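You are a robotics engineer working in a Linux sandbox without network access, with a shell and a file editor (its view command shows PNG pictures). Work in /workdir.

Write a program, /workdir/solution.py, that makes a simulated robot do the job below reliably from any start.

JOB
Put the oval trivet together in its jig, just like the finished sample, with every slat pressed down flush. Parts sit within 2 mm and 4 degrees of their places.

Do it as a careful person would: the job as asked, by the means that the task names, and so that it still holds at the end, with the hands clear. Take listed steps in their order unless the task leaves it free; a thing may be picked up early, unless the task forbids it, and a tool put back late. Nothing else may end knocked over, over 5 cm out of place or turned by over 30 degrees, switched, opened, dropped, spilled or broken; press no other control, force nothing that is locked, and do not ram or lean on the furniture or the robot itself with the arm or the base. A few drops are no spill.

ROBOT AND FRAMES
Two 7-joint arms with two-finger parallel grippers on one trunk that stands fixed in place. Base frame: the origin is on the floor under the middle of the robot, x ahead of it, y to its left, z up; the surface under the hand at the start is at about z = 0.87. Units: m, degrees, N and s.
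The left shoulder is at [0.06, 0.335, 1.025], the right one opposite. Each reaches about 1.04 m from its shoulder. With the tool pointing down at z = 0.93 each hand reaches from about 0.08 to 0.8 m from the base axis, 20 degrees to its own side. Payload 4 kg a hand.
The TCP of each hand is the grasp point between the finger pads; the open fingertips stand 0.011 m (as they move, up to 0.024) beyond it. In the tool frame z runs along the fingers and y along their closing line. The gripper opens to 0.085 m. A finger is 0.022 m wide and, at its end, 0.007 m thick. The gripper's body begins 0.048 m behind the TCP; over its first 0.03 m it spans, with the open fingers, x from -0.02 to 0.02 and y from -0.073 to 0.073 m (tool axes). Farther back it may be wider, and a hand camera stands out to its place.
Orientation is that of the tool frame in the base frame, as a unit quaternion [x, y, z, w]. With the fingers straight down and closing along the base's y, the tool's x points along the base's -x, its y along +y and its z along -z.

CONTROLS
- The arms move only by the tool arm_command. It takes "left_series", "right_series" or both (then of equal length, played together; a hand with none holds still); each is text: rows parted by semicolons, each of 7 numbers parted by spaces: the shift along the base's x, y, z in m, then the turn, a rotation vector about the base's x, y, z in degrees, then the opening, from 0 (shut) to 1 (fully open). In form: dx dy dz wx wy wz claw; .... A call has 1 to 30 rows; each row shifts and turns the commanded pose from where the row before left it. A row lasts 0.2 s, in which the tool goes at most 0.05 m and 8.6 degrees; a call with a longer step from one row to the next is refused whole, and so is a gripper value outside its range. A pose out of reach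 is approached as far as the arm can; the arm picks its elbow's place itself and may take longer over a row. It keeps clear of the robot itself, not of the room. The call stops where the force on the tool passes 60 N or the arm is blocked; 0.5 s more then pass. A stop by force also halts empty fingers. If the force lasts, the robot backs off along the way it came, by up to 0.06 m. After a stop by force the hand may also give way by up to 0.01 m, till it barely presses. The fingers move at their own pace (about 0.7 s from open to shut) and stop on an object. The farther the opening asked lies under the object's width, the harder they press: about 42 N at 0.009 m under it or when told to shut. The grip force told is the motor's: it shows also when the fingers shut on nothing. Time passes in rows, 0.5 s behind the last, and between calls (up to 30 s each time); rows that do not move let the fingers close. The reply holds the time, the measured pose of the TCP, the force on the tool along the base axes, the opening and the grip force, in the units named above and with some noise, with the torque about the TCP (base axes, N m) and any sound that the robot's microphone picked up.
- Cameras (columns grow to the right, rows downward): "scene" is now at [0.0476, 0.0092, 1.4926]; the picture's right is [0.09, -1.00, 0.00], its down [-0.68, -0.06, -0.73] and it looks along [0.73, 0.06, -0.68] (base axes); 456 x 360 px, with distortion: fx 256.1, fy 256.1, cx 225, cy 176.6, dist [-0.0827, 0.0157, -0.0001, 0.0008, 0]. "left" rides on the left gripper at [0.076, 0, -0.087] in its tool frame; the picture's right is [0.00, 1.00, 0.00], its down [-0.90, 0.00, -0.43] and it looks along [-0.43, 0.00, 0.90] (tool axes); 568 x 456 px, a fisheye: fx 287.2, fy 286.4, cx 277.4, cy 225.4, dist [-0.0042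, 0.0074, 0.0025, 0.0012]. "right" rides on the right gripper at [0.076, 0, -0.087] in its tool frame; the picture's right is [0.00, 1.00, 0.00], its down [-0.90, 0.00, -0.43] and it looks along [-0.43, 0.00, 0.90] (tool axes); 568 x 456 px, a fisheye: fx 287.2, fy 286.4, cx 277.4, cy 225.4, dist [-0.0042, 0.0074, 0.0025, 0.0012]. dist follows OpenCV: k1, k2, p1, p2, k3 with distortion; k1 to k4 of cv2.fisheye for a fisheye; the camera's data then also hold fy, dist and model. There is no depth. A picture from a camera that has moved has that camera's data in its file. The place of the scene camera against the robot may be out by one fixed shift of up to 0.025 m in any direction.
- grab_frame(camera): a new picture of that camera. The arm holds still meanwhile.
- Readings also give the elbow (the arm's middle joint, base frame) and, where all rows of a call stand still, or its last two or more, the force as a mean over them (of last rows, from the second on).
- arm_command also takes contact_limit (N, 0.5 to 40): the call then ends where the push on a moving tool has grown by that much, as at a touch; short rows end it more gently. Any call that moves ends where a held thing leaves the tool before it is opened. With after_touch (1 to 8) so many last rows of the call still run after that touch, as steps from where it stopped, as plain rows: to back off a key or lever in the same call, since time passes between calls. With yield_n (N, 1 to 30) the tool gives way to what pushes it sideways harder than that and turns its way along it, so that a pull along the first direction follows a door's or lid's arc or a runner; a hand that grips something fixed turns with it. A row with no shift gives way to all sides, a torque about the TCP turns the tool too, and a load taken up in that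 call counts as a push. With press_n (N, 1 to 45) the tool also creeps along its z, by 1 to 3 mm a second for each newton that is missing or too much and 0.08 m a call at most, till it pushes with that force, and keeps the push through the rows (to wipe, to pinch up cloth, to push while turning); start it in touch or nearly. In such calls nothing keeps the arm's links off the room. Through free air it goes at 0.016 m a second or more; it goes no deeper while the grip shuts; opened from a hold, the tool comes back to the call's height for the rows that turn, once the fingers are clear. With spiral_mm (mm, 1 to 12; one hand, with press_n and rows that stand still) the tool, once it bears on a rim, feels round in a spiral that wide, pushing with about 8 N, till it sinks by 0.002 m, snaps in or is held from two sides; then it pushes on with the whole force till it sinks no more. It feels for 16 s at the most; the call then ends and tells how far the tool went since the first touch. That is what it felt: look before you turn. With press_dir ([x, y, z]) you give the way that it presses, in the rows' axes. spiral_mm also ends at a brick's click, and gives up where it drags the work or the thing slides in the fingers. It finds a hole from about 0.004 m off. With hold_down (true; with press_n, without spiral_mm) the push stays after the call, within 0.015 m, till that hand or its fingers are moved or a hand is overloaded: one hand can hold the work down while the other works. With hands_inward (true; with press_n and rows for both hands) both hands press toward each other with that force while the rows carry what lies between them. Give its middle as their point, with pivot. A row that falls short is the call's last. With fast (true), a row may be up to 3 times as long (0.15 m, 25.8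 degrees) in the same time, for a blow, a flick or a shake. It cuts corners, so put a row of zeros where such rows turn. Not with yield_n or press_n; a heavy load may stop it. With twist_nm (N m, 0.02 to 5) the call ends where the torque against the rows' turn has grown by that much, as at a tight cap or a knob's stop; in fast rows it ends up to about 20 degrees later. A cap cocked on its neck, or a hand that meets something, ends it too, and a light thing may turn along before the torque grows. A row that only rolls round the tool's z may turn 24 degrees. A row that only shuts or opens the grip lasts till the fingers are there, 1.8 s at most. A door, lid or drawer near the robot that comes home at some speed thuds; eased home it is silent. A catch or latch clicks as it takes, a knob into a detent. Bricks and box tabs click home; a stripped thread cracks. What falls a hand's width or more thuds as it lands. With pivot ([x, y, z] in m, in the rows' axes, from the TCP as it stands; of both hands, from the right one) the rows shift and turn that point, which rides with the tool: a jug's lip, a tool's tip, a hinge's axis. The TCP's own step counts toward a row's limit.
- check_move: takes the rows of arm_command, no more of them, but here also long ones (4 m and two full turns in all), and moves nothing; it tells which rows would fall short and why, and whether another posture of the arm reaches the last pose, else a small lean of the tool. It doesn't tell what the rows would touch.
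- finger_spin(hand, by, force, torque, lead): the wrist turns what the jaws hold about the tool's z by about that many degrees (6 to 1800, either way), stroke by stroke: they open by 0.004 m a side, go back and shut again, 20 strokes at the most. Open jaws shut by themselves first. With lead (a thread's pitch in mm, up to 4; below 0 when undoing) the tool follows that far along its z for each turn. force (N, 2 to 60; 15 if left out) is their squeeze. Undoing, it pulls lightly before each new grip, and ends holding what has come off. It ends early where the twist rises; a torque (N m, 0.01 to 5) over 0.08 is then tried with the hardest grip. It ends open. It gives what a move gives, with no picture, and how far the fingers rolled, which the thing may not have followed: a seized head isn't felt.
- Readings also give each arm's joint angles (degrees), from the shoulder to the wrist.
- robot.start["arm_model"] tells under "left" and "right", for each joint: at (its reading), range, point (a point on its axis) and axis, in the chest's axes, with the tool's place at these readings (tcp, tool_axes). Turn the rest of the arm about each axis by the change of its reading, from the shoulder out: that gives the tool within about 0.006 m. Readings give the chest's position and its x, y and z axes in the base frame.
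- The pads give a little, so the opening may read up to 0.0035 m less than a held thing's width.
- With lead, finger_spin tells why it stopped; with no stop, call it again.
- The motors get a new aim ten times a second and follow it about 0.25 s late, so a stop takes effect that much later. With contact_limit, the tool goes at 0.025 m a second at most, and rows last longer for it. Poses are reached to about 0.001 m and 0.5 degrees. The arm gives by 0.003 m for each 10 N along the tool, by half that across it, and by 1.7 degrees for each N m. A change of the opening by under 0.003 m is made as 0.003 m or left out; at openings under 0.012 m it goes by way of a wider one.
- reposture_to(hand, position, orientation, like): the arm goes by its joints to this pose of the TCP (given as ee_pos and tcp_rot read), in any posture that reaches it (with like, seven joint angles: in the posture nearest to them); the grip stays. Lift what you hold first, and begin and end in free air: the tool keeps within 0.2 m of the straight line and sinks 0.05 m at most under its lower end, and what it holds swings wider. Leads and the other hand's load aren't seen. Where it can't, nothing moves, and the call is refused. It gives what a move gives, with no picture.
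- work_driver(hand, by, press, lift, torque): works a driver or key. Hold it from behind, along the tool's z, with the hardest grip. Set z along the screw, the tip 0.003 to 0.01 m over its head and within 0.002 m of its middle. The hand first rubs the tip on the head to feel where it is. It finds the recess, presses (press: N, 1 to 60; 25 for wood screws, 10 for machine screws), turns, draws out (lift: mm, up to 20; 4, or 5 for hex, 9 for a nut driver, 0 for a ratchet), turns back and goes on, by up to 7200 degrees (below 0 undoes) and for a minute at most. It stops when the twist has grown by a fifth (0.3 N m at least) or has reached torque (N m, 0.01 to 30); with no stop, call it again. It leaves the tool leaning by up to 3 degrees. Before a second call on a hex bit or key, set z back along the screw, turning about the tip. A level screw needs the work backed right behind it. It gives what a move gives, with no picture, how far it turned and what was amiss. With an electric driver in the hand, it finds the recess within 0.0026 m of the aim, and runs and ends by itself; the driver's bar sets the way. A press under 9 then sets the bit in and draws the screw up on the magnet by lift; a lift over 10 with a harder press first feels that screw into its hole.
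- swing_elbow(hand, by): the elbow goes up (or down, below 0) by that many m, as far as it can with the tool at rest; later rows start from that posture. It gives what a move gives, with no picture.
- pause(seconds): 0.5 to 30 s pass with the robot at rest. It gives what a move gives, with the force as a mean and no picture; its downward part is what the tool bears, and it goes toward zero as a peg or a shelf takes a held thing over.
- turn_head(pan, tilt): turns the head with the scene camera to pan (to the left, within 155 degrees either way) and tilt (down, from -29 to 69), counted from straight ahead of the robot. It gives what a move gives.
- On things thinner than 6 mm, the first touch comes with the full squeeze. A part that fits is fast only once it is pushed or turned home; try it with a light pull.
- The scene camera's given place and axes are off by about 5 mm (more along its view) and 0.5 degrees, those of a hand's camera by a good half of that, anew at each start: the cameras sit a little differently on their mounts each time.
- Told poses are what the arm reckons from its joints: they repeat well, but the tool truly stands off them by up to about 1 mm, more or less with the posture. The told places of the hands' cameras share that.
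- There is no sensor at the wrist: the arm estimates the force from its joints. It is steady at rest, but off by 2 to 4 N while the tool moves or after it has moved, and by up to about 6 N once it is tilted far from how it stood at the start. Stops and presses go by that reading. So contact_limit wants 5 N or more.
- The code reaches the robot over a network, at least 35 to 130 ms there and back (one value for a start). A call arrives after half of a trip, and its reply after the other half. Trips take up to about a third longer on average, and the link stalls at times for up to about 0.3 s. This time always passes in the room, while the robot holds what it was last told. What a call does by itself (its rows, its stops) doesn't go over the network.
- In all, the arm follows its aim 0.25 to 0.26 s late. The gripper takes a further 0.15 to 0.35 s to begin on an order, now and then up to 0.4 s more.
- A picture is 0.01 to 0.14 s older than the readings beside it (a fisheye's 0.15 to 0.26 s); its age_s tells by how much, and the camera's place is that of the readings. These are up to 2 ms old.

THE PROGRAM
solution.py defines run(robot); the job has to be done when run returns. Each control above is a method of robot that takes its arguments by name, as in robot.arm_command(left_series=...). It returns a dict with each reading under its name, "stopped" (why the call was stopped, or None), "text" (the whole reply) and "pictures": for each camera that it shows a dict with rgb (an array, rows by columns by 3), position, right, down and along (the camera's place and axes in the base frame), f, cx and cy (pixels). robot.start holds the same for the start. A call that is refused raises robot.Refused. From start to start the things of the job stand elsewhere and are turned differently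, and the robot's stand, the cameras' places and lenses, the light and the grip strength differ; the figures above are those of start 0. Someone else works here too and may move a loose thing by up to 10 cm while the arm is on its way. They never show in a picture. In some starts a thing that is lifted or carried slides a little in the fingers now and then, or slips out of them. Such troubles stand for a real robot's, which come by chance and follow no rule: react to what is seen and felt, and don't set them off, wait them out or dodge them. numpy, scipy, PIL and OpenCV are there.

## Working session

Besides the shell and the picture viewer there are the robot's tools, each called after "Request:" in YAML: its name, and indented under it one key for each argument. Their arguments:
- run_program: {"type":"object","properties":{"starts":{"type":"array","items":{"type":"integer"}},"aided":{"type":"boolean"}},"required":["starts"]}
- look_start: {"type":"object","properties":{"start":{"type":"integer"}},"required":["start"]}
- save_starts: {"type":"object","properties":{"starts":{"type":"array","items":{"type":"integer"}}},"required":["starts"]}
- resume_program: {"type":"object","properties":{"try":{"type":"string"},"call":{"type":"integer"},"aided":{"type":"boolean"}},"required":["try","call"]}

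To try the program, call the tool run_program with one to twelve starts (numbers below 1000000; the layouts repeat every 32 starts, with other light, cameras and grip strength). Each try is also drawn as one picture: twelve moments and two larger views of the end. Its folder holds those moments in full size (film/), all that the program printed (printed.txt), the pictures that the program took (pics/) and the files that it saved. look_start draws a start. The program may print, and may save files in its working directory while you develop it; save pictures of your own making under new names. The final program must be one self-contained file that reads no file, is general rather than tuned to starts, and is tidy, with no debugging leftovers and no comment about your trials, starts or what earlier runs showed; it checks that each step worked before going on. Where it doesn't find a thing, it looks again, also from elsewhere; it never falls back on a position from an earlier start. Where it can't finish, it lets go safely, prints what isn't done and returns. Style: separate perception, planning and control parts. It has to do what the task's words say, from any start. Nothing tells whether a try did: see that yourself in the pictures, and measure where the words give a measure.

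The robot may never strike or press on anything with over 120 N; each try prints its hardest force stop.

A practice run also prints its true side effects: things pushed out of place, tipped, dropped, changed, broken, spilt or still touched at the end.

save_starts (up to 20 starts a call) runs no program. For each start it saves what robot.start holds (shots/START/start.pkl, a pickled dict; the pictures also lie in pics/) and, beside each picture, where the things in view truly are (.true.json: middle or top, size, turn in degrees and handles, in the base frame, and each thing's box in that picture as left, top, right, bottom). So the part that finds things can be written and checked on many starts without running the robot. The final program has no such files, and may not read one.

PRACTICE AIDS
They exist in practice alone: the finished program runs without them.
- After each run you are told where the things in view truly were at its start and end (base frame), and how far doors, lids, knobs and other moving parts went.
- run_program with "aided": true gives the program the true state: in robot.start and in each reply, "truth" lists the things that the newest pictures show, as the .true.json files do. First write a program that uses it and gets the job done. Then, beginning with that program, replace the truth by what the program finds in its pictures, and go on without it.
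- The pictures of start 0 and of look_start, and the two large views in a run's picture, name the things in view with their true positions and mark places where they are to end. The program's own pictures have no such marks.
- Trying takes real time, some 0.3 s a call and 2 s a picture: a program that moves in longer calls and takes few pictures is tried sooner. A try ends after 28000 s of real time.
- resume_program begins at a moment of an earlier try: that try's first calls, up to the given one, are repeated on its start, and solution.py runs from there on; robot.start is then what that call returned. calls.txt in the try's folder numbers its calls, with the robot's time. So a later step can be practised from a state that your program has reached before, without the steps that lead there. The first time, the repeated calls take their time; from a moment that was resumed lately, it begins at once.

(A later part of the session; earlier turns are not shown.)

```bash
cd /workdir; cat src/_head.py src/a_geometry.py src/b_parts.py src/c_fitting.py
```

```text
"""Puts the oval trivet together in its jig."""

from functools import cached_property, lru_cache
from itertools import product
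from typing import NamedTuple

import cv2
import numpy as np
from scipy.optimize import least_squares
from scipy.spatial.transform import Rotation
# ======================================================================
# Geometry
# ======================================================================

MM = 1e-3
UP = np.array([0.0, 0.0, 1.0])


def rigid(rotation=None, shift=(0.0, 0.0, 0.0)):
    """A pose as a 4 x 4 matrix."""
    pose = np.eye(4)
    if rotation is not None:
        pose[:3, :3] = rotation
    pose[:3, 3] = shift
    return pose


def moved(x=0.0, y=0.0, z=0.0):
    return rigid(None, (x, y, z))


def turned(axis, degrees):
    return rigid(Rotation.from_euler(axis, degrees, degrees=True).as_matrix())


def inverse(pose):
    return rigid(pose[:3, :3].T, -pose[:3, :3].T @ pose[:3, 3])


def carry(pose, points):
    return np.asarray(points) @ pose[:3, :3].T + pose[:3, 3]


def from_vector(vector):
    """The pose of a shift (m) followed by a rotation vector (rad)."""
    return rigid(Rotation.from_rotvec(vector[3:]).as_matrix(), vector[:3])


def to_vector(pose):
    return np.r_[pose[:3, 3], Rotation.from_matrix(pose[:3, :3]).as_rotvec()]


def spread(millimetres, degrees):
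    """Six standard deviations of a pose, in m and rad."""
    return np.r_[np.broadcast_to(millimetres, 3) * MM, np.radians(np.broadcast_to(degrees, 3))]


def heading(pose):
    """The direction of a pose's x axis on the table, in degrees."""
    return float(np.degrees(np.arctan2(pose[1, 0], pose[0, 0])))


def wrap(degrees, period=360.0):
    return (degrees + period / 2) % period - period / 2


def unit(vectors):
    return vectors / np.maximum(np.linalg.norm(vectors, axis=-1, keepdims=True), 1e-12)


def corners(box):
    return np.array(list(product(*np.asarray(box).T)))


def hidden_by(boxes, eye, points):
    """Which points lie behind one of the upright boxes, as seen from the eye."""
    ray = points - eye
    ray = np.where(np.abs(ray) < 1e-9, 1e-9, ray)[:, None, :]
    low, high = (boxes[:, 0] - eye) / ray, (boxes[:, 1] - eye) / ray
    enter = np.minimum(low, high).max(axis=2)
    leave = np.maximum(low, high).min(axis=2)
    return ((enter < leave) & (enter < 1.0) & (leave > 0.0)).any(axis=1)


def grown(boxes, margin):
    return boxes + np.array([-1.0, 1.0])[:, None] * np.reshape(margin, (-1, 1, 1))


def distance_to(boxes, points):
    """Each point's distance from the nearest of the boxes, below zero inside."""
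    out = np.maximum(boxes[:, 0] - points[:, None], points[:, None] - boxes[:, 1])
    return (np.linalg.norm(np.maximum(out, 0), axis=2) + np.minimum(out.max(axis=2), 0)).min(axis=1)
# ======================================================================
# The parts: drawings of the slats, the jig and the gripper
# ======================================================================

TABLE_Z = 0.870
BOARD_Z = 0.879
RIB_HEIGHT = 6 * MM
PLATE_Z = 0.890
PLATE_SIZE = (220 * MM, 286 * MM, 20 * MM)
POCKET = dict(side_gap=0.5 * MM, end_gap=0.85 * MM, side=5 * MM, end=6.2 * MM, reach=10 * MM,
              height=10.5 * MM, radius=2.4 * MM, plate_radius=0.8 * MM)
PITCH = 34 * MM
WIDTH = 12 * MM
HEIGHT = 24 * MM
NOTCH = 12.9 * MM
CHAMFER = 1.5 * MM


class Shape:
    """A solid made of boxes, with sample points along its edges.

    Each sample has a tangent, the normals and widths of the two faces that meet in it, and
    the radius to which its edge is rounded.
    """

    def __init__(self):
        self.boxes = np.zeros((0, 2, 3))
        self.rounding = np.zeros(0)
        self.samples = np.zeros((0, 15))

    points = property(lambda self: self.samples[:, 0:3])
    tangents = property(lambda self: self.samples[:, 3:6])
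    normals = property(lambda self: self.samples[:, 6:12].reshape(-1, 2, 3))
    widths = property(lambda self: self.samples[:, 12:14])
    radii = property(lambda self: self.samples[:, 14])

    def add_box(self, low, high, radius=0.0):
        self.boxes = np.concatenate([self.boxes, [np.sort([low, high], axis=0)]])
        self.rounding = np.append(self.rounding, radius)

    def add_edge(self, start, end, normals, widths, spacing, radius=0.0):
        start, end = np.array(start, float), np.array(end, float)
        count = max(1, int(round(np.linalg.norm(end - start) / spacing)))
        points = start + (np.arange(count)[:, None] + 0.5) / count * (end - start)
        rest = np.r_[unit(end - start), np.ravel(normals), widths, radius]
        self.samples = np.vstack([self.samples, np.hstack([points, np.tile(rest, (count, 1))])])

    def add_rounded_block(self, low, high, radius, spacing):
        """A block with rounded edges that stands on something: only its top edges are sampled."""
        self.add_box(low, high, radius)
        core = grown(self.boxes[-1:], -radius)[0]
        for across, side in product((0, 1), (0, 1)):
            start, end = core[0].copy(), core[1].copy()
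            start[across] = end[across] = core[side, across]
            start[2] = end[2]
            outward = np.eye(3)[across] * (2 * side - 1)
            self.add_edge(start, end, [UP, outward], [1.0, 1.0], spacing, radius)


class Kind:
    """One kind of slat. In its own frame x runs along it and z is up in the finished trivet."""

    def __init__(self, name, length, notches, upper, tint):
        self.name, self.length, self.upper, self.tint = name, length, upper, np.array(tint)
        self.notches = PITCH * (np.arange(notches) - (notches - 1) / 2)
        cuts = (self.notches[:, None] + [-NOTCH / 2, NOTCH / 2]).ravel()
        self.teeth = np.r_[-length / 2, cuts, length / 2].reshape(-1, 2)
        self.shape = self._draw()

    def _draw(self):
        shape, half = Shape(), self.length / 2
        tip = -HEIGHT / 2 if self.upper else HEIGHT / 2
        lip = tip - np.sign(tip) * CHAMFER
        shape.add_box([-half, -WIDTH / 2, -tip], [half, WIDTH / 2, 0.0])
        outline = [(-half, 0.0, -tip)]
        for start, end in self.teeth:
            first, last = start + CHAMFER * (start > -half), end - CHAMFER * (end < half)
            shape.add_box([start, -WIDTH / 2, -tip], [end, WIDTH / 2, lip])
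            shape.add_box([first, -WIDTH / 2, -tip], [last, WIDTH / 2, tip])
            outline += [(start, 0.0, 0.0), (start, 0.0, tip), (end, 0.0, tip), (end, 0.0, 0.0)]
        outline = np.array(outline[:1] + outline[2:-1] + [(half, 0.0, -tip)])
        sides = np.roll(outline, -1, axis=0) - outline
        lengths = np.linalg.norm(sides, axis=1)
        outward = unit(np.cross(sides, [0.0, np.sign(tip), 0.0]))
        across = np.array([0.0, WIDTH / 2, 0.0])
        for k, corner in enumerate(outline):
            at_mouth = corner[2] == tip and abs(corner[0]) < half
            middle = np.r_[corner[:2], lip] if at_mouth else corner
            shape.add_edge(middle - 0.75 * across, middle + 0.75 * across, [outward[k - 1], outward[k]],
                           [lengths[k - 1], lengths[k]], 2 * MM)
            inset = CHAMFER * unit(sides[k])
            for side in (-across, across):
                shape.add_edge(corner + side + inset, corner + side + sides[k] - inset,
                               [outward[k], unit(side)], [WIDTH, HEIGHT / 2], 3 * MM)
        return shape


# Each wood against the bench top, in logarithms: brightness, red over green, blue over green.
TINTS = dict(maple=(0.09, -0.04, 0.0), purpleheart=(-0.54, 0.16, 0.34), walnut=(-0.58, 0.11, 0.03),
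             cherry=(-0.39, 0.21, -0.09), padauk=(-0.63, 0.42, 0.01))
TINT_SPREAD = np.array([0.16, 0.04, 0.04])

SHORT_MAPLE = Kind("short maple", 176 * MM, 5, False, TINTS["maple"])
LONG_MAPLE = Kind("long maple", 244 * MM, 7, False, TINTS["maple"])
PURPLEHEART = Kind("purpleheart", 262 * MM, 7, False, TINTS["purpleheart"])
SHORT_WALNUT = Kind("short walnut", 104 * MM, 3, True, TINTS["walnut"])
CHERRY = Kind("cherry", 168 * MM, 5, True, TINTS["cherry"])
LONG_WALNUT = Kind("long walnut", 184 * MM, 5, True, TINTS["walnut"])
PADAUK = Kind("padauk", 190 * MM, 5, True, TINTS["padauk"])
LOWER_ROW = (SHORT_MAPLE, LONG_MAPLE, PURPLEHEART, LONG_MAPLE, SHORT_MAPLE)
UPPER_ROW = (SHORT_WALNUT, CHERRY, LONG_WALNUT, PADAUK, LONG_WALNUT, CHERRY, SHORT_WALNUT)
KINDS = tuple(dict.fromkeys(LOWER_ROW + UPPER_ROW))
LONGEST = max(kind.length for kind in KINDS)


def draw_jig(pocket):
    """The jig: its origin is the middle of the plate's top, its lower slats run along y."""
    shape = Shape()
    half = np.array(PLATE_SIZE) * [0.5, 0.5, 1.0]
    shape.add_rounded_block(-half, half * [1, 1, 0], pocket["plate_radius"], 6 * MM)
    inner = WIDTH / 2 + pocket["side_gap"]
    outer = inner + pocket["side"]
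    for (row, kind), end in product(enumerate(LOWER_ROW), (-1, 1)):
        x = (row - 2) * PITCH
        mouth, stop = kind.length / 2 - pocket["reach"], kind.length / 2 + pocket["end_gap"]
        back = stop + pocket["end"]
        for x0, x1, y0 in ((-outer, outer, stop), (-outer, -inner, mouth), (inner, outer, mouth)):
            shape.add_rounded_block([x + x0, end * y0, 0.0], [x + x1, end * back, pocket["height"]],
                                    pocket["radius"], 2 * MM)
    return shape


JIG = draw_jig(POCKET)

FULL_OPENING = 85 * MM
FINGER_WIDTH = 22 * MM


def fingertip(opening):
    """How far the fingertips stand beyond the TCP."""
    return 24 * MM - 13 * MM * (max(opening - 10 * MM, 0.0) / (75 * MM)) ** 2


def gripper_hulls(opening):
    """Corner points, in the tool frame, of convex solids that together cover the gripper."""
    tip, pad = fingertip(opening) / MM, opening / 2 / MM
    outlines = [(11, [(pad, tip), (pad + 7, tip), (pad + 15, tip - 14), (pad + 15, tip - 40), (pad, tip - 40)]),
                (14, [(pad + 2, tip - 37), (pad + 30, tip - 37), (75, -72), (70, -90), (30, -90)]),
                (19, [(pad + 1, tip - 42), (pad + 14, tip - 42), (22, -85), (6, -85)]),
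                (37, [(0, -66), (22, -66), (40, -80), (40, -95), (0, -95)])]
    return [np.array([(end * half, side * y, z) for y, z in outline for end in (-1, 1)]) * MM
            for (half, outline), side in product(outlines, (-1, 1))]
# ======================================================================
# Perception: pictures, and drawings fitted to their edges
# ======================================================================

WIDE_SEARCH = (14, 12, 8, 6, 4, 3, 2, 2)


class Picture:
    """A picture with its lens, the camera's pose and a mask of the pixels that show the room."""

    def __init__(self, data):
        self.image = cv2.GaussianBlur(np.asarray(data["rgb"], np.float32), (0, 0), 0.6)
        self.focal = np.array([data["f"], data.get("fy", data["f"])], float)
        self.centre = np.array([data["cx"], data["cy"]], float)
        self.dist = np.r_[data.get("dist", []), np.zeros(5)]
        self.fisheye = data.get("model") == "fisheye"
        axes = Rotation.from_matrix(np.column_stack([data["right"], data["down"], data["along"]]))
        self.told = rigid(axes.as_matrix(), data["position"])
        self.pose = self.told
        self.clear = np.zeros(self.image.shape[:2], np.uint8)
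        self.clear[4:-4, 4:-4] = 1
        if self.fisheye:
            disc = np.zeros_like(self.clear)
            self.clear &= cv2.circle(disc, tuple(int(v) for v in self.centre), int(0.98 * self.focal[0]), 1, -1)

    @cached_property
    def bench(self):
        """The colour of the bench top, which is the commonest bright and warm one."""
        colours = self.image[::4, ::4].reshape(-1, 3)
        warm = colours[colours[:, 0] > 1.2 * colours[:, 2] + 10.0]
        warm = warm if len(warm) else colours
        return np.median(warm[warm[:, 1] >= np.percentile(warm[:, 1], 40)], axis=0) + 3.0

    def pixels(self, local):
        """Where points given in the camera's frame show."""
        k, flat, depth = self.dist, local[..., :2], local[..., 2:]
        if self.fisheye:
            radius = np.linalg.norm(flat, axis=-1, keepdims=True) + 1e-12
            angle = np.minimum(np.arctan2(radius, depth), 1.6)
            square = angle ** 2
            bent = flat / radius * angle * (1 + square * (k[0] + square * (k[1] + square * (k[2] + square * k[3]))))
        else:
            flat = np.clip(flat / np.maximum(depth, 1e-3), -1.5, 1.5)
            square = (flat ** 2).sum(axis=-1, keepdims=True)
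            bent = (flat * (1 + square * (k[0] + square * (k[1] + square * k[4])) + 2 * flat @ k[[3, 2], None])
                    + square * k[[3, 2]])
        return bent * self.focal + self.centre

    def project(self, points):
        return self.pixels(carry(inverse(self.pose), points))

    def shows(self, pixels):
        column = np.clip(np.rint(pixels[..., 0]).astype(int), 0, self.clear.shape[1] - 1)
        row = np.clip(np.rint(pixels[..., 1]).astype(int), 0, self.clear.shape[0] - 1)
        return self.clear[row, column] > 0

    def colours(self, pixels):
        """The colours at an array of pixels with two leading axes."""
        return cv2.remap(self.image, pixels.astype(np.float32), None, cv2.INTER_LINEAR,
                         borderMode=cv2.BORDER_REPLICATE)

    def mask_gripper(self, mount, opening, margin):
        covered = np.zeros_like(self.clear)
        for hull in gripper_hulls(opening):
            dense = np.concatenate([hull, ((hull[:, None] + hull) / 2).reshape(-1, 3)])
            outline = cv2.convexHull(np.rint(self.pixels(carry(inverse(mount), dense))).astype(np.int32))
            cv2.fillConvexPoly(covered, outline, 1)
        self.clear[cv2.dilate(covered, np.ones((2 * margin + 1,) * 2, np.uint8)) > 0] = 0


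class Outline:
    """Those edge samples of a shape that a picture should show clearly."""

    def __init__(self, shape, pose, picture, others=()):
        self.picture = picture
        to_camera = inverse(picture.pose) @ pose
        eye = inverse(to_camera)[:3, 3]
        sight = eye - shape.points
        reach = np.linalg.norm(sight, axis=1)
        facing = np.einsum("nfk,nk->nf", shape.normals, sight) / reach[:, None]
        sideways = unit(np.cross(shape.tangents, sight))
        sideways *= np.sign(np.einsum("nfk,nk->n", shape.normals, sideways))[:, None]
        points = shape.points + shape.radii[:, None] * sideways
        slant = np.maximum(np.linalg.norm(np.cross(shape.tangents, sight), axis=1) / reach, 1e-6)
        face_pixels = facing * shape.widths * (picture.focal[0] / reach / slant)[:, None]
        crowded = ((face_pixels > 0.7) & (face_pixels < 2.8)).any(axis=1)
        fronts = (facing > 0).sum(axis=1)
        keep = np.where(shape.radii > 0, fronts == 1, fronts > 0) & ~crowded & (slant > 0.3)
        keep &= picture.shows(picture.pixels(carry(to_camera, points)))
        index = np.flatnonzero(keep)
        index = index[~hidden_by(grown(shape.boxes, -0.15 * MM - 0.35 * shape.rounding), eye, points[index])]
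        for other, other_pose in others:
            into = inverse(other_pose) @ pose
            lifted = points[index] + 1.5 * MM * unit(sight[index])
            index = index[~hidden_by(grown(other.boxes, 0.3 * MM), carry(into, eye), carry(into, lifted))]
        self.index, self.points, self.tangents = index, points[index], shape.tangents[index]

    def measure(self, pose, search):
        """Looks up to `search` pixels to either side of each sample for the picture's edge.

        Gives how far off it lies (pixels), its contrast, and how a small change of the pose
        would move the sample toward it.
        """
        picture, step = self.picture, 0.5
        to_camera = inverse(picture.pose) @ pose
        nudged = self.points + np.vstack([np.zeros(3), 1e-5 * np.eye(3)])[:, None]
        at = picture.pixels(carry(to_camera, nudged))
        slopes = (at[1:] - at[0]) / 1e-5
        along = unit(np.einsum("knp,nk->np", slopes, self.tangents))
        normal = along[:, ::-1] * [1, -1]
        gradient = np.einsum("knp,np->nk", slopes, normal)
        offsets = np.arange(-search - 3 * step, search + 3.1 * step, step)
        line = at[0][:, None] + offsets[:, None] * normal[:, None]
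        profile = sum(picture.colours(line + slide * along[:, None]) for slide in (-1.2, 0.0, 1.2)) / 3
        change = np.linalg.norm(profile[:, 4:] - profile[:, :-4], axis=2)
        change /= np.linalg.norm(profile, axis=2).mean(axis=1, keepdims=True) + 25.0
        before, middle, after = change[:, :-2], change[:, 1:-1], change[:, 2:]
        offsets = offsets[3:-3]
        peaks = np.where((middle >= before) & (middle > after), middle, 0.0)
        best = np.argmax(np.sqrt(peaks) * np.exp(-0.5 * (offsets / (0.8 * search)) ** 2), axis=1)
        pick = np.arange(len(best)), best
        bend = np.minimum(before[pick] - 2 * middle[pick] + after[pick], -1e-9)
        miss = offsets[best] + step * np.clip(0.5 * (before[pick] - after[pick]) / bend, -0.5, 0.5)
        return miss, peaks[pick], np.hstack([gradient, np.cross(self.points, gradient)])


class Fit(NamedTuple):
    pose: np.ndarray
    support: float
    detail: float
    samples: int


def fit_shape(shape, pose, pictures, prior, others=(), searches=(5, 4, 3, 2, 2), prior_pose=None):
    """Moves a shape till its edges lie on the pictures' edges.

    `prior` holds the six standard deviations of the pose, in the shape's own axes. `support` is
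    the share of the expected edge samples that were found within a pixel, `detail` the same for
    the edges that cross the shape's x axis.
    """
    prior_pose = pose if prior_pose is None else prior_pose
    stiffness = np.diag(prior ** -2.0)
    for turn, search in enumerate(searches):
        if turn % 2 == 0:
            outlines = [Outline(shape, pose, picture, others) for picture in pictures]
        measured = [outline.measure(pose, search) for outline in outlines if len(outline.index)]
        if not measured:
            return Fit(pose, 0.0, 0.0, 0)
        miss, contrast, jacobian = (np.concatenate(part) for part in zip(*measured))
        trust = np.clip((contrast - 0.025) / 0.1, 0.0, 1.0)
        drift, change = to_vector(inverse(prior_pose) @ pose), np.zeros(6)
        for scale in np.array([0.6, 0.35, 0.2, 0.2]) * search:
            weight = trust / (1 + ((miss - jacobian @ change) / scale) ** 2) / 0.6 ** 2
            information = jacobian.T @ (weight[:, None] * jacobian)
            change = np.linalg.solve(information + stiffness, jacobian.T @ (weight * miss) - stiffness @ drift)
        pose = pose @ from_vector(change)
    found = (np.abs(miss - jacobian @ change) < 1.0) & (contrast > 0.045)
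    crossing = np.concatenate([np.abs(outline.tangents[:, 0]) < 0.5 for outline in outlines])
    return Fit(pose, float(found.mean()), found[crossing].sum() / max(crossing.sum(), 1), len(found))
```

```bash
cd /workdir; cat src/d_finding.py
```

```text
# ======================================================================
# Perception: finding the jig and the slats
# ======================================================================

class Ground:
    """A square grid of cells on a level plane, onto which pictures are laid."""

    def __init__(self, centre, reach, cell):
        self.centre, self.cell = np.array(centre[:2], float), cell
        self.half = int(round(reach / cell))
        steps = np.arange(-self.half, self.half + 1) * cell
        self.points = self.centre + np.stack(np.meshgrid(steps, steps), axis=-1)

    def lay(self, picture, height):
        """The picture's colours in the cells, and which cells it shows."""
        pixels = picture.project(np.dstack([self.points, np.full(self.points.shape[:2], height)]))
        return picture.colours(pixels), picture.shows(pixels)

    def cut(self, layer, centre, direction, size):
        """A piece of a layer, `size` cells long and wide, whose rows run in the given direction."""
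        axes = turned("z", direction)[:2, :2]
        origin = (np.asarray(centre) - self.centre) / self.cell + self.half - axes @ (np.array(size) - 1) / 2
        return cv2.warpAffine(layer, np.column_stack([axes, origin]), size,
                              flags=cv2.INTER_LINEAR | cv2.WARP_INVERSE_MAP)

    def place(self, piece, centre, direction, row, column):
        """Where a cell of such a piece lies."""
        cells = np.array([column, row]) - (np.array(piece.shape[1::-1]) - 1) / 2
        return np.asarray(centre) + turned("z", direction)[:2, :2] @ cells * self.cell


def level_jig(pose):
    """The jig flat on the table, with its x axis pointing away from the robot."""
    return moved(pose[0, 3], pose[1, 3], PLATE_Z) @ turned("z", wrap(heading(pose), 180.0))


def find_jig(pictures, others=()):
    """The jig's pose: a blue rectangle of its size whose edges and pockets fit the drawing."""
    ground = Ground((0.62, 0.0), 0.5, 4 * MM)
    blue = np.zeros(ground.points.shape[:2], np.float32)
    seen = np.zeros_like(blue)
    for picture in pictures:
        colours, shown = ground.lay(picture, PLATE_Z)
        blue += shown * np.clip((colours[..., 2] - colours[..., 0]) / (colours.sum(axis=2) + 40.0), -0.2, 0.05)
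        seen += shown
    blue = np.where(seen > 0, blue / np.maximum(seen, 1), -0.08).astype(np.float32)
    inner = np.rint(np.array(PLATE_SIZE[:2]) / ground.cell).astype(int) // 2 * 2 + 1
    ring = np.prod(inner + 8) - np.prod(inner)
    guesses = []
    for direction in range(-90, 90, 3):
        piece = ground.cut(blue, ground.centre, direction, blue.shape)
        inside, around = (cv2.boxFilter(piece, -1, tuple(size), normalize=False) for size in (inner, inner + 8))
        score = inside / np.prod(inner) - (around - inside) / ring
        row, column = np.unravel_index(np.argmax(score), score.shape)
        guesses.append((score[row, column], direction, ground.place(piece, ground.centre, direction, row, column)))
    for _, direction, place in sorted(guesses, key=lambda guess: -guess[0])[:4]:
        guess = moved(*place, PLATE_Z) @ turned("z", direction)
        fits = [fit_shape(JIG, guess, [picture], spread((8, 8, 3), (0.4, 0.4, 3)), others, WIDE_SEARCH)
                for picture in pictures]
        best = max(fits, key=lambda fit: fit.support * min(fit.samples, 150))
        if best.support > 0.55 and best.samples > 80:
            return level_jig(best.pose)
    return None


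def calibrate(pictures, jig, mount):
    """A hand camera's true mount and the jig's pose as that arm reckons it, from views of the jig."""
    views = []
    for picture in pictures:
        fit = fit_shape(JIG, jig, [picture], spread(6, 1.5), searches=WIDE_SEARCH)
        if fit.support > 0.7 and fit.samples > 100:
            views.append((picture.tool, inverse(picture.pose) @ fit.pose))

    def misses(change):
        to_jig, new_mount = inverse(jig @ from_vector(change[6:])), from_vector(change[:6]) @ mount
        per_view = [to_vector(to_jig @ tool @ new_mount @ view) / spread(0.25, (0.12, 0.12, 0.06))
                    for tool, view in views]
        priors = change / np.r_[spread(3, 0.4), spread((20, 20, 0.8), (0.1, 0.1, 10))]
        return np.concatenate(per_view + [priors])

    while len(views) >= 4:
        change = least_squares(misses, np.zeros(12), x_scale=1e-3, loss="soft_l1", f_scale=2.0).x
        worst = np.abs(misses(change)[:-12]).reshape(-1, 6).max(axis=1)
        if worst.max() < 4.0:
            return from_vector(change[:6]) @ mount, jig @ from_vector(change[6:])
        del views[int(np.argmax(worst))]
    return None


class Slat:
    """A slat that has been seen, with its pose."""

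    def __init__(self, kind, pose, merit=0.0, support=0.0):
        self.kind, self.pose, self.merit, self.support = kind, pose, merit, support

    solid = property(lambda self: (self.kind.shape, self.pose))

    def core(self):
        """Points along the slat's middle line."""
        half = self.kind.length / 2 - 5 * MM
        return carry(self.pose, np.linspace(-half, half, 25)[:, None] * [1.0, 0.0, 0.0])

    def shares_room_with(self, other):
        half = np.array([other.kind.length, WIDTH, HEIGHT]) / 2
        gaps = distance_to(np.array([[-half, half]]), carry(inverse(other.pose), self.core()))
        return np.mean(gaps < 3 * MM) > 0.2


def edge_map(ground, pictures, height):
    """For each cell, how clearly and in which direction an edge runs there at that height.

    The direction is held as the cosine and sine of twice its angle, so that maps can be averaged.
    """
    total = np.zeros((*ground.points.shape[:2], 2), np.float32)
    weights = np.full(ground.points.shape[:2], 0.1, np.float32)
    for picture in pictures:
        colours, shown = ground.lay(picture, height)
        rise = picture.pose[2, 3] - height
        weight = shown * (rise ** 2 / (rise ** 2 + ((ground.points - picture.pose[:2, 3]) ** 2).sum(axis=2))) ** 1.5
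        logs = np.log(colours + 25.0)
        dx, dy = cv2.Sobel(logs, -1, 1, 0, scale=1 / 8), cv2.Sobel(logs, -1, 0, 1, scale=1 / 8)
        xx, yy, xy = (dx * dx).sum(axis=2), (dy * dy).sum(axis=2), (dx * dy).sum(axis=2)
        power = xx + yy + 1e-9
        ridge = power / cv2.dilate(power, np.ones((3, 3), np.uint8))
        total += (weight * ridge / (power + 0.04 ** 2))[..., None] * np.dstack([yy - xx, -2 * xy])
        weights += weight
    edges = total / weights[..., None]
    return edges - cv2.GaussianBlur(edges, (0, 0), 2.5)


def edges_along(ground, edges, centre, direction, size):
    """A piece of an edge map: above zero where edges run along its rows, below where they cross them."""
    twice = np.radians(2 * direction)
    return ground.cut(edges, centre, direction, size) @ np.array([np.cos(twice), np.sin(twice)], np.float32)


def find_bars(ground, edges, width, count):
    """Places and directions where two straight edges run side by side, `width` apart."""
    apart, bars = int(round(width / 2 / ground.cell)), []
    for direction in range(0, 180, 2):
        piece = edges_along(ground, edges, ground.centre, direction, edges.shape[:2])
        lines = cv2.blur(piece, (int(0.1 / ground.cell) | 1, 1))
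        score = np.minimum(np.roll(lines, apart, axis=0), np.roll(lines, -apart, axis=0))
        peaks = np.argwhere((score > 0.06) & (score == cv2.dilate(score, np.ones((5, 61), np.uint8))))
        bars += [(score[row, column], ground.place(piece, ground.centre, direction, row, column), direction)
                 for row, column in peaks]
    kept = []
    for _, place, direction in sorted(bars, key=lambda bar: -bar[0]):
        offsets = [(turned("z", -way)[:2, :2] @ (place - at), wrap(direction - way, 180.0)) for at, way in kept]
        if not any(abs(x) < 0.07 and abs(y) < 4 * MM + 0.07 * abs(x) and abs(turn) < 7 for (x, y), turn in offsets):
            kept.append((place, direction))
            if len(kept) == count:
                break
    return kept


@lru_cache(None)
def top_template(kind, roll, cell):
    """Weights for the edges of a slat's uppermost face, and against edges that run on past its ends."""
    attitude = turned("x", roll)
    points, tangents = carry(attitude, kind.shape.points), carry(attitude, kind.shape.tangents)
    level = (points[:, 2] > points[:, 2].max() - 1.1 * CHAMFER) & (np.abs(tangents[:, 2]) < 0.5)
    weights = np.where(np.abs(tangents[level, 0]) > 0.5, 1.0, -1.0)
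    side = np.abs(points[:, 1]).max()
    beyond = [(end * (kind.length / 2 + gap * MM), y) for end in (-1, 1) for gap in range(4, 20, 3)
              for y in (-side, side)]
    half = np.array([LONGEST / 2 + 22 * MM, 15 * MM]) // cell
    template = np.zeros((2 * half[::-1] + 1).astype(int), np.float32)
    cells = np.rint(np.vstack([points[level, :2], beyond]) / cell + half).astype(int)
    np.add.at(template, (cells[:, 1], cells[:, 0]), np.r_[weights, np.full(len(beyond), -0.7)])
    return template, len(weights)


def guess_slats(ground, edges, top, wanted):
    """Rough poses for those (kind, roll) pairs whose top faces, at the height `top`, match the edges."""
    guesses = []
    for lying in (False, True):
        pairs = [(kind, roll) for kind, roll in wanted if (roll % 180 != 0) == lying]
        width, height = (HEIGHT, WIDTH) if lying else (WIDTH, HEIGHT)
        for place, rough in find_bars(ground, edges, width, 30) if pairs else ():
            matches = {}
            for direction in rough + np.array([-2.0, -1.0, 0.0, 1.0, 2.0]):
                piece = edges_along(ground, edges, place, direction, (int(0.56 / ground.cell) | 1, 27))
                for kind, roll in pairs:
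                    template, samples = top_template(kind, roll, ground.cell)
                    score = cv2.matchTemplate(piece, template, cv2.TM_CCORR)
                    row, column = np.unravel_index(np.argmax(score), score.shape)
                    merit = score[row, column] - 0.08 * samples
                    if merit > matches.get((kind, roll), (0.0,))[0]:
                        pose = moved(*ground.place(score, place, direction, row, column), top - height / 2)
                        matches[kind, roll] = merit, Slat(kind, pose @ turned("z", direction) @ turned("x", roll), merit)
            guesses += [slat for _, slat in sorted(matches.values(), key=lambda match: -match[0])[:4]]
    return guesses


def off_colour(slat, pictures):
    """By how many standard deviations the slat's uppermost face differs from its kind of wood."""
    face = np.argmax(np.abs(slat.pose[2, :3]))
    spots = slat.kind.teeth.mean(axis=1)[:, None] * [1.0, 0.0, 0.0]
    spots[:, face] += np.sign(slat.pose[2, face]) * (0.0, WIDTH / 2, HEIGHT / 2)[face]
    logs = []
    for picture in pictures:
        pixels = picture.project(carry(slat.pose, spots))
        logs += list(np.log((picture.colours(pixels[None])[0][picture.shows(pixels)] + 3.0) / picture.bench))
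    if not logs:
        return np.inf
    red, green, blue = np.median(logs, axis=0)
    tint = np.array([(red + green + blue) / 3, red - green, blue - green])
    return float(np.linalg.norm((tint - slat.kind.tint) / TINT_SPREAD))


def find_slats(pictures, centre, reach, tops, rolls, solids, allowed):
    """The slats around a place, the clearest first, no two in one spot.

    `tops` are the heights at which to look for their uppermost faces, `rolls` the ways in which
    they may lie, `solids` what may hide them, and `allowed` tells where a slat can be at all.
    """
    ground, candidates = Ground(centre, reach, 1.5 * MM), []
    for top in tops:
        for guess in guess_slats(ground, edge_map(ground, pictures, top), top, list(product(KINDS, rolls))):
            if allowed(guess.pose) and off_colour(guess, pictures) < 5.0:
                fit = fit_shape(guess.kind.shape, guess.pose, pictures, spread(4, (4, 3, 3)), solids)
                slat = Slat(guess.kind, fit.pose, support=fit.support); slat.detail=fit.detail
                colour = off_colour(slat, pictures)
                slat.merit = fit.samples * (fit.support - 0.45 - 0.03 * colour)
                if fit.support > 0.6 and colour < 4.0 and fit.samples > 120:
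                    candidates.append(slat)
    found = []
    for slat in sorted(candidates, key=lambda slat: -slat.merit):
        if not any(slat.shares_room_with(other) or other.shares_room_with(slat) for other in found):
            found.append(slat)
    return found
```

```bash
cd /workdir; cat src/e_planning.py src/f_arm.py
```

```text
# ======================================================================
# Planning: reach, paths and grasps
# ======================================================================

FINGERS_DOWN = turned("x", 180)


def told_tool(state, hand):
    return rigid(Rotation.from_quat(state[f"{hand}_tcp_rot"]).as_matrix(), state[f"{hand}_ee_pos"])


def nominal_mount(state, hand):
    """The hand camera's pose in the tool frame, as far as the robot knows it."""
    return moved(76 * MM, 0.0, -87 * MM) @ turned("z", 90) @ turned("x", -25.5)


def tool_pose(position, bearing, lean=0.0):
    """Fingers down with the camera on the side of `bearing`, then tipped toward it by `lean`."""
    return moved(*position) @ turned("z", bearing) @ FINGERS_DOWN @ turned("y", lean)


class Reach:
    """What one arm can reach with its elbow up, and how its tool has to turn on the way."""

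    def __init__(self, state, hand):
        model = state["arm_model"][hand]
        points = np.array(model["point"])
        self.side = 1.0 if hand == "left" else -1.0
        self.shoulder = np.array(state["chest position"]) + points[1] @ np.array(state["chest axes"])
        self.upper_arm = np.linalg.norm(points[3] - points[1])
        self.forearm = np.linalg.norm(points[5] - points[3])
        self.hand_length = np.linalg.norm(model["tcp"] - points[5])

    def span(self, pose):
        """From the shoulder to the wrist."""
        return pose[:3, 3] - self.hand_length * pose[:3, 2] - self.shoulder

    def azimuth(self, pose):
        span = self.span(pose)
        return np.degrees(np.arctan2(span[1], span[0]))

    def twist(self, pose, wrist_joint=0.0):
        """How far the camera's side is turned from the arm's direction, which the last joint has to do."""
        near = -self.side * wrist_joint
        return near + wrap(np.degrees(np.arctan2(pose[1, 1], pose[0, 1])) + 90.0 - self.azimuth(pose) - near)

    def slack(self, pose):
        """How far (m) the pose lies inside the arm's comfortable reach."""
        span = self.span(pose)
        distance, ahead = np.linalg.norm(span), unit(span)
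        stretch = 0.984 * (self.upper_arm + self.forearm) - distance
        along = (distance ** 2 + self.upper_arm ** 2 - self.forearm ** 2) / (2 * distance)
        elbow = along * ahead + np.sqrt(max(self.upper_arm ** 2 - along ** 2, 0.0)) * unit(UP - ahead[2] * ahead)
        bend = np.degrees(np.arccos(np.clip(unit(span - elbow) @ pose[:3, 2], -1, 1)))
        return min(stretch, distance - 0.3, np.hypot(*span[:2]) - 0.17,
                   (112.0 - bend) * 2 * MM, (155.0 - abs(self.twist(pose))) * 2 * MM)

    def nearest(self, pose, slack=15 * MM):
        """The pose, shifted toward the middle of the arm's range till it is well within reach."""
        way = unit((self.shoulder + [0.45, 0.0, 0.0] - self.span(pose) - self.shoulder) * [1, 1, 0])
        shifted = [moved(*(way * step * 10 * MM)) @ pose for step in range(25)]
        return next((pose for pose in shifted if self.slack(pose) > slack), max(shifted, key=self.slack))

    def path(self, start, end, step, wrist_joint=0.0, turn=7.5):
        """Poses along the straight way from one pose to another, never past the last joint's stop."""
        swing = self.twist(end) + self.azimuth(end) - self.twist(start, wrist_joint) - self.azimuth(start)
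        tip = Rotation.from_matrix(start[:3, :3].T @ (turned("z", -swing) @ end)[:3, :3]).as_rotvec()
        way = end[:3, 3] - start[:3, 3]
        rows = max(np.linalg.norm(way) / step, (abs(swing) + np.degrees(np.linalg.norm(tip))) / turn)
        weights = np.ones(max(1, int(np.ceil(rows))))
        if len(weights) > 2 and step > 10 * MM:
            weights = np.r_[0.5, weights[1:], 0.5]
        return [rigid((turned("z", share * swing) @ start)[:3, :3] @ Rotation.from_rotvec(share * tip).as_matrix(),
                      start[:3, 3] + share * way) for share in np.cumsum(weights) / weights.sum()]


def grip_pose(offset, top, depth, lean):
    """The tool in a slat's frame: the fingers' lowest edge lies `depth` under `top`, at x = `offset`."""
    pose = tool_pose((0.0, 0.0, 0.0), 0.0, lean)
    lowest = carry(pose, [-np.sign(lean) * FINGER_WIDTH / 2, 0.0, fingertip(WIDTH)])
    return moved(*(np.array([offset, 0.0, top - depth]) - lowest)) @ pose
# ======================================================================
# Control: one arm
# ======================================================================

class Arm:
    """Moves one hand and takes its pictures. All poses are in the room's (corrected) frame."""

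    def __init__(self, link, hand):
        self.link, self.hand = link, hand
        self.reach = Reach(link.state, hand)
        self.base = np.eye(4)
        self.mount = nominal_mount(link.state, hand)
        self.told_mount = self.mount
        self.margin = 12
        self.claw = self.opening / FULL_OPENING

    def reading(self, name):
        return self.link.state[f"{self.hand}_{name}"]

    opening = property(lambda self: float(self.reading("opening")))
    force = property(lambda self: np.array(self.reading("ft_force"), float))

    @property
    def pose(self):
        return self.base @ told_tool(self.link.state, self.hand)

    def rows(self, poses):
        """The steps from pose to pose, in the robot's own frame."""
        steps, last = [], self.pose
        for pose in poses:
            turn = Rotation.from_matrix(pose[:3, :3] @ last[:3, :3].T).as_rotvec(degrees=True)
            steps.append(np.r_[(pose[:3, 3] - last[:3, 3]) @ self.base[:3, :3], turn @ self.base[:3, :3]])
            last = pose
        return steps

    def route(self, waypoints, step=40 * MM):
        poses, last, wrist_joint = [], self.pose, self.reading("joint angles")[6]
        for waypoint in waypoints:
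            poses += self.reach.path(last, waypoint, step, wrist_joint)
            last, wrist_joint = waypoint, 0.0
        return self.rows(poses)

    def play(self, poses, opening=None, rest=0, **options):
        if opening is not None:
            self.claw = opening / FULL_OPENING
        return self.link.drive({self: self.rows(poses)}, rest, **options)

    def follow(self, waypoints, opening=None, step=40 * MM, rest=2, **options):
        if opening is not None:
            self.claw = opening / FULL_OPENING
        return self.link.drive({self: self.route(waypoints, step)}, rest, **options)

    def shift(self, vector, step=20 * MM, rest=2, **options):
        return self.follow([moved(*vector) @ self.pose], step=step, rest=rest, **options)

    def settle(self, target, within=0.4 * MM, tries=3):
        """Works off what joint friction has left between the tool and the target."""
        for _ in range(tries):
            error = to_vector(inverse(target) @ self.pose)
            if np.linalg.norm(error[:3]) + 0.08 * np.linalg.norm(error[3:]) < within:
                break
            self.follow([target])

    def set_opening(self, opening):
        return self.play([], opening, rest=3)

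    def look(self):
        data = self.link.robot.grab_frame(camera=self.hand)["pictures"][self.hand]
        picture = Picture(data)
        picture.tool = rigid(picture.told[:3, :3] @ self.told_mount[:3, :3].T, self.reading("ee_pos"))
        picture.pose = self.base @ picture.tool @ self.mount
        picture.mask_gripper(self.mount, self.opening, self.margin)
        return picture


class Link:
    """The robot and its newest readings."""

    def __init__(self, robot):
        self.robot, self.state = robot, dict(robot.start)

    def call(self, control, **arguments):
        reply = getattr(self.robot, control)(**arguments)
        self.state.update(reply)
        return reply.get("stopped")

    def drive(self, routes, rest=2, **options):
        """Plays each arm's rows together, then `rest` still rows; gives why the robot stopped early."""
        count = max(len(rows) for rows in routes.values()) + rest
        for first in range(0, count, 30):
            series = {}
            for arm, rows in routes.items():
                padded = (rows + [np.zeros(6)] * count)[first:min(first + 30, count)]
                claw = min(max(arm.claw, 0.0), 1.0)
                series[f"{arm.hand}_series"] = "; ".join(" ".join(f"{v:.5f}" for v in (*row, claw)) for row in padded)
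            stopped = self.call("arm_command", **series, **options)
            if stopped:
                return stopped
        return None
```

```bash
cd /workdir; cat dev/xhead.py; echo ------; cat dev/x4.py; echo -----; cat dev/x5.py; echo ----; cat dev/data.py dev/t9.py dev/truth.py; cat dev/viz.py
```

```text
import pickle
np.set_printoptions(precision=2,suppress=True,linewidth=170)
def pv(T): v=to_vector(T); return np.r_[v[:3]*1000,np.degrees(v[3:])]
LOG=[]
def run(robot):
    link=Link(robot); L,R=Arm(link,'left'),Arm(link,'right')
    kinds={k.name:k for k in LOWER_ROW+UPPER_ROW}
    slats=[[kinds[t['name'][:-12]],moved(*t['centre'])@turned('z',t['yaw']),None] for t in robot.start['truth'] if 'slat' in t['name']]
    jig=moved(0.66,0.05,PLATE_Z)
    def look(a,tag):
        p=a.look(); LOG.append((tag,a.hand,p.image.astype(np.uint8),p.pose,a.opening,a.mount)); return p
    def st(a,tag,s=None): print('   ',tag,a.pose[:3,3]*1000,'F',a.force,'op %.1f'%(a.opening*1000),s or '')
    park={a:tool_pose((0.42,a.reach.side*0.42,1.08),-a.reach.side*70,10) for a in (L,R)}
    L.follow([park[L]])
    for a in (R,L):
        s=a.reach.side; P=[]
        for (dx,dy,z),b,le in (((-0.04,0.08,0.98),-90,25),((-0.06,0.1,0.97),-90,45),((-0.06,0.06,0.98),-135,0),((-0.06,0.04,1.0),0,25),((-0.08,0.04,0.97),0,0),((-0.04,0.0,0.98),45,25)):
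            T=tool_pose((0.66+dx,0.05+s*dy,z),s*b,le); a.follow([T],FULL_OPENING); P.append(look(a,'cal'))
        a.mount,a.base,jig=calibrate(P,jig,a.mount,a is L); a.margin=4
        a.follow([park[a]])
    def others(s): return [(JIG,jig)]+[(o[0].shape,o[1]) for o in slats if o is not s]
    slots=[(LOWER_ROW[i],jig@moved((i-2)*PITCH,0,HEIGHT/2)@turned('z',-90)) for i in range(5)]+[(UPPER_ROW[i],jig@moved(0,(i-3)*PITCH,HEIGHT/2)) for i in (3,2,4,1,5,0,6)]
    def pick(a,s,G0,ro=0):
        kind=s[0]; G=turned('x',ro)@G0
        a.follow([moved(0,0,0.04)@s[1]@G],30*MM); p=look(a,'hover')
        f=fit_shape(kind.shape,s[1],[p],spread((3,3,0.3),(0.3,0.2,2)),others(s)); s[1]=f.pose
        a.follow([moved(0,0,0.02)@s[1]@G,s[1]@G],step=15*MM); a.settle(s[1]@G,0.7*MM)
        T0=a.pose; a.set_opening(0); held=inverse(T0)@s[1]@turned('x',ro); z=a.pose[2,3]
        a.shift((0,0,0.05)); assert a.pose[2,3]>z+0.045; p=look(a,'lifted')
        f=fit_shape(kind.shape,a.pose@held,[p],spread((1,2,2),(1,1,1))); held=inverse(a.pose)@f.pose; print('  lifted',pv(G0@held),'%.2f'%f.support,f.samples)
        return held
    def over(a,s,held,T):
        p=look(a,'over'); kind=s[0]
        f=fit_shape(kind.shape,p.pose@inverse(a.mount)@held,[p],spread((1,1,0.5),(1,0.3,1))); h2=a.mount@inverse(p.pose)@f.pose
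        j=fit_shape(JIG,jig,[p],spread(0.7,0.1),others(s)[1:]+[(kind.shape,f.pose)])
        now=jig@inverse(j.pose)@f.pose
        print('  over: held',pv(inverse(held)@h2),'%.2f'%f.support,'jig',pv(inverse(jig)@j.pose),'%.2f'%j.support,'err',pv(inverse(T)@now))
        return now
------
    def txt(): 
        t=link.state['text']; return [l[:100] for l in t.split('\n') if any(w in l for w in ('sound','heard','since','click'))]
    def align(a,s,held,T):
        a.follow([moved(0,0,0.012)@T@inverse(held)]); a.follow([T@inverse(held)],step=10*MM)
        now=over(a,s,held,T); U=T@inverse(now)@a.pose; rel=inverse(a.pose)@now; a.follow([U]); a.settle(U,0.3*MM,3)
        return rel
    def report(a,tag,goal,rel,r): print('  ',tag,pv(inverse(goal)@a.pose@rel),a.force,(r or '')[28:50],txt())
    def after(a,s,goal,tag):
        p=look(a,tag); kind=s[0]
        f=max([fit_shape(kind.shape,moved(0,0,z)@goal,[p],spread((1,1,5),(1,2,1)),others(s)) for z in (0,0.004,0.008)],key=lambda f:f.support)
        e=pv(inverse(goal)@f.pose); d=np.radians(e[4])*kind.length/2*1000
        print('  ',tag,e,'%.2f'%f.support,'ends %.1f %.1f'%(e[2]+d,e[2]-d)); return e[2]+d,e[2]-d
    def grasp(a,s,goal,depth):
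        for le in (25,32,40,48):
            G=grip_pose(-24*MM,HEIGHT/2,depth,le)
            if a.reach.slack(moved(0,0,0.03)@goal@G)>0.004: break
        for ro in (0,5,-5,10,-10,15,-15):
            if a.reach.slack(moved(0,0,0.055)@s[1]@turned('x',ro)@G)>0.004: break
        print('  lean',le,'roll',ro); return G,ro
    def press(a,goal,off,lean,forces=(12,20,30)):
        Pp=goal@grip_pose(off,HEIGHT/2,0,lean)
        a.follow([moved(0,0,0.025)@Pp],0.0); a.follow([moved(0,0,0.013)@Pp]); out=[]
        for F in forces:
            r=a.play([],rest=8,press_n=F,press_dir=[0,0,-1]); out.append('%d: %.1f (%.0f)%s'%(F,(a.pose[2,3]-Pp[2,3])*1000,a.force[2],txt() or ''))
        print('      press',off,out)
        a.shift((0,0,0.04))
    for n in (4,3,2,1,0):
        kind,goal=slots[n]; s=[s for s in slats if s[0] is kind and s[2] is None][0]; a=L
        print('==',kind.name); G,ro=grasp(a,s,goal,15*MM); held=pick(a,s,G,ro)
        rel=align(a,s,held,moved(0,0,13*MM)@goal); report(a,'top',goal,rel,None)
        r=a.play([],rest=6,press_n=20,spiral_mm=2,press_dir=[0,0,-1]); report(a,'spi',goal,rel,r)
        now=over(a,s,held,goal)
        if n==9:
            rel=inverse(a.pose)@now; a.follow([moved(0,0,0.005)@goal@inverse(rel)],step=2*MM); report(a,'raised',goal,rel,None); over(a,s,held,goal)
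        a.set_opening(24*MM); a.shift((0,0,0.04),step=15*MM); V=a.pose
        ends=after(a,s,goal,'after'); s[1]=goal; s[2]=n
        if max(ends)>2:
            for sign,e in zip((-1,1),ends):
                if e>2: press(a,goal,sign*kind.teeth[-2].mean(),25 if n<3 else 40)
            a.follow([V],24*MM); after(a,s,goal,'pressed')
    L.follow([moved(0,0,0.02)@L.pose,park[L]])
    pickle.dump(LOG,open('log.pkl','wb'))
    for n in (5,6,7,8):
        kind,goal=slots[n]; s=[s for s in slats if s[0] is kind and s[2] is None][0]; a=R
        print('==',kind.name); G,ro=grasp(a,s,goal,11*MM); held=pick(a,s,G,ro)
        rel=align(a,s,held,moved(0,0,27*MM)@goal); report(a,'top',goal,rel,None)
        L.follow([tool_pose((0.56,0.24,0.99),-60,55)])
        if n in (5,7):
            for k in range(16):
                r=a.shift((0,0,-0.002),step=2*MM); report(a,'step',goal,rel,r)
                if a.force[2]>16: break
        r=a.play([],rest=6,press_n=20,spiral_mm=2,press_dir=[0,0,-1]); report(a,'spi',goal,rel,r)
        over(a,s,held,goal); look(L,'side')
        a.set_opening(24*MM); a.shift((0,0,0.04),step=15*MM); V=a.pose; after(a,s,goal,'after'); look(L,'side')
        s[1]=goal; s[2]=n
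        for off in (0,-68*MM,68*MM): press(a,goal,off,25,(8,15,25,35,45))
        a.follow([V],24*MM); after(a,s,goal,'pressed'); look(L,'side')
        pickle.dump(LOG,open('log.pkl','wb'))
-----
import pickle
np.set_printoptions(precision=2,suppress=True,linewidth=170)
def pv(T): v=to_vector(T); return np.r_[v[:3]*1000,np.degrees(v[3:])]
LOG=[]
def run(robot):
    link=Link(robot); L,R=Arm(link,'left'),Arm(link,'right'); arms=(L,R)
    raw=robot.grab_frame; 
    class Tap:
        def __getattr__(self,n): return getattr(robot,n)
        def grab_frame(self,camera):
            r=robot.grab_frame(camera=camera); LOG.append(dict(hand=camera,data=r['pictures'][camera],truth=r.get('truth'),ee=link.state[camera+'_ee_pos'],op=link.state[camera+'_opening'])); return r
    link.robot=Tap()
    def look(a,tag): p=a.look(); LOG[-1]['tag']=tag; return p
    def both(f):
        T={a:a.reach.nearest(f(a.reach.side)) for a in arms}; s=link.drive({a:a.route([T[a]]) for a in arms})
        for a in arms: chk(a,T[a],s)
    def chk(a,T,s):
        e=pv(inverse(T)@a.pose)
        if s or np.abs(e).max()>3: print('short',a.hand,e,s,a.reading('joint angles'))
    both(lambda s: tool_pose((0.48,s*0.19,1.13),0,25))
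    P=[look(a,'overview') for a in arms]
    jig=find_jig(P); x,y=jig[:2,3]
    for dx,dy in ((-0.17,0.24),(-0.03,0.24),(-0.03,0.41),(-0.17,0.41)):
        both(lambda s: tool_pose((x+dx,y+s*dy,1.04),0,25))
        for a in arms: look(a,'board')
    park={a:tool_pose((0.38,a.reach.side*0.48,1.08),-a.reach.side*45,10) for a in arms}
    L.follow([park[L]]); out=[]
    for a in (R,L):
        s=a.reach.side; P=[]
        for (dx,dy,z),b,le in (((-0.04,0.0,0.98),45,25),((-0.08,0.04,0.97),0,0),((-0.06,0.04,1.0),0,25),((-0.06,0.1,0.97),-90,45),((-0.04,0.08,0.98),-90,25),((-0.06,0.06,0.98),-135,0)):
            T=a.reach.nearest(tool_pose((x+dx,y+s*dy,z),s*b,le)); chk(a,T,a.follow([T],FULL_OPENING)); P.append(look(a,'cal'))
        c=calibrate(P,jig,a.mount); out.append(None if c is None else (pv(c[0]@inverse(a.mount)),pv(c[1])))
        if a is R: a.follow([park[a]])
    pickle.dump(LOG,open('log.pkl','wb'))
    print(pv(jig),*out,sep='\n')
    if abs(robot.start['left_ee_pos'][0]-0.4148)<2e-4:
        L.follow([tool_pose((x,y,0.93),-90,0)],0.0)
        for kw in (dict(press_n=25),dict(press_n=25,spiral_mm=1)):
            L.play([],rest=8,**kw); print(link.state['text'][:900]); z=L.pose[2,3]
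            L.play([],rest=3); print('rest',L.force,L.pose[2,3]-z)
            L.shift((0,0,0.02)); print('up',L.force,L.pose[2,3]-z)
----
from viz import *
import glob,os,time
from truth import things
KN={k.name:k for k in KINDS}
def load(n):
    f=glob.glob(f'/workdir/runs/01[01]_start{n}/log.pkl')[0]; log=pickle.load(open(f,'rb')); nm=nominal_mount(None,None); P=[]
    for l in log:
        p=Picture(l['data']); p.tool=rigid(p.told[:3,:3]@nm[:3,:3].T,l['ee']); p.pose=p.tool@nm; p.mask_gripper(nm,l['op'],12); p.tag=l['tag']; p.hand=l['hand']; P.append(p)
    c=f'/tmp/cal{n}.pkl'
    if not os.path.exists(c):
        jig=find_jig([p for p in P if p.tag=='overview'])
        pickle.dump({h:calibrate([p for p in P if p.tag=='cal' and p.hand==h],jig,nm) for h in ('left','right')},open(c,'wb'))
    C=pickle.load(open(c,'rb')); jig=level_jig(C['right'][1])
    for p in P: p.pose=jig@inverse(C[p.hand][1])@p.tool@C[p.hand][0]
    T=[Slat(KN[t['name'][:-12]],moved(*t['centre'])@turned('z',t['yaw'])) for t in things(n) if 'slat' in t['name']]
    return P,jig,T
STARTS=[0,1,2,3,4,6,7,8,9,10,11,12,14,15]
from data import *
deep=sys.argv[1]=='deep'
for n in map(int,sys.argv[2:]):
  P,jig,T=load(n); out=[]; t0=time.time(); hit=set()
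  ok=lambda p: not (p[0,3]>jig[0,3]+0.17 and abs(p[1,3]-jig[1,3]-0.03)<0.17)
  for h,s in (('left',1),('right',-1)):
    pics=[p for p in P if p.hand==h and p.tag in('board','overview')]
    for q in find_slats(pics,jig[:2,3]+[0,s*0.33],0.3,(0.903,) if not deep else (0.882,0.892,0.903,0.914),(0,) if not deep else (0,90,180,270),[(JIG,jig)],ok):
        d=min(T,key=lambda t:np.linalg.norm(t.pose[:3,3]-q.pose[:3,3])); e=np.linalg.norm(d.pose[:3,3]-q.pose[:3,3])*1000
        if d.kind is q.kind and e<3 and q.pose[2,2]>0.9: hit.add(id(d)); out.append((q.support,q.merit,q.detail))
        else: print('   FALSE',n,q.kind.name,'%.2f %.0f det %.2f'%(q.support,q.merit,q.detail),'col %.1f'%off_colour(q,pics),q.pose[:3,3],'%.0f'%heading(q.pose),'up %.2f'%q.pose[2,2],d.kind.name,'%.0f'%e)
  print(n,len(hit),'min sup/merit',np.min(out,axis=0),'missed',[(t.kind.name,t.pose[:2,3]) for t in T if id(t) not in hit],'%.1fs'%(time.time()-t0))
import json,glob,numpy as np
def things(n):
    out={}
    for f in sorted(glob.glob(f'/workdir/shots/{n}/pics/*.true.json')):
        for t in json.load(open(f))['things']: out[(t['name'],tuple(t['centre']))]=t
    return list(out.values())
import sys; sys.path.insert(0,'/workdir/dev')
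from lib import *
import pickle
np.set_printoptions(precision=3,suppress=True,linewidth=170)
NOM = rigid(Rotation.from_euler('xyz',[-25.5,0,90],degrees=True).as_matrix(),(0.076,0,-0.087))
def show(pic, items, path=None, sc=2, crop=None, others=True):
    im=cv2.resize(np.clip(pic.image,0,255).astype(np.uint8)[...,::-1],None,fx=sc,fy=sc,interpolation=cv2.INTER_CUBIC)
    cs,_=cv2.findContours(cv2.resize(pic.clear,None,fx=sc,fy=sc,interpolation=cv2.INTER_NEAREST),cv2.RETR_LIST,cv2.CHAIN_APPROX_SIMPLE)
    cv2.drawContours(im,cs,-1,(255,255,0),1)
    for k,(shape,pose) in enumerate(items):
        o=Outline(shape,pose,pic,[it for j,it in enumerate(items) if j!=k] if others else ())
        if not len(o.index): continue
        m,c,_=o.measure(pose,2)
        for (u,v),mi,ci in zip((pic.project(carry(pose,o.points))+0.5)*sc-0.5,m,c):
            cv2.circle(im,(int(u*16),int(v*16)),16 if sc<4 else 24,(0,255,0) if abs(mi)<1 and ci>0.045 else (0,0,255),-1,cv2.LINE_AA,4)
    if crop: x,y,w,h=crop; im=im[y*sc:(y+h)*sc,x*sc:(x+w)*sc]
    if path: cv2.imwrite(path,im)
    return im
def pv(T): v=to_vector(T); return np.r_[v[:3]*1000,np.degrees(v[3:])]
```

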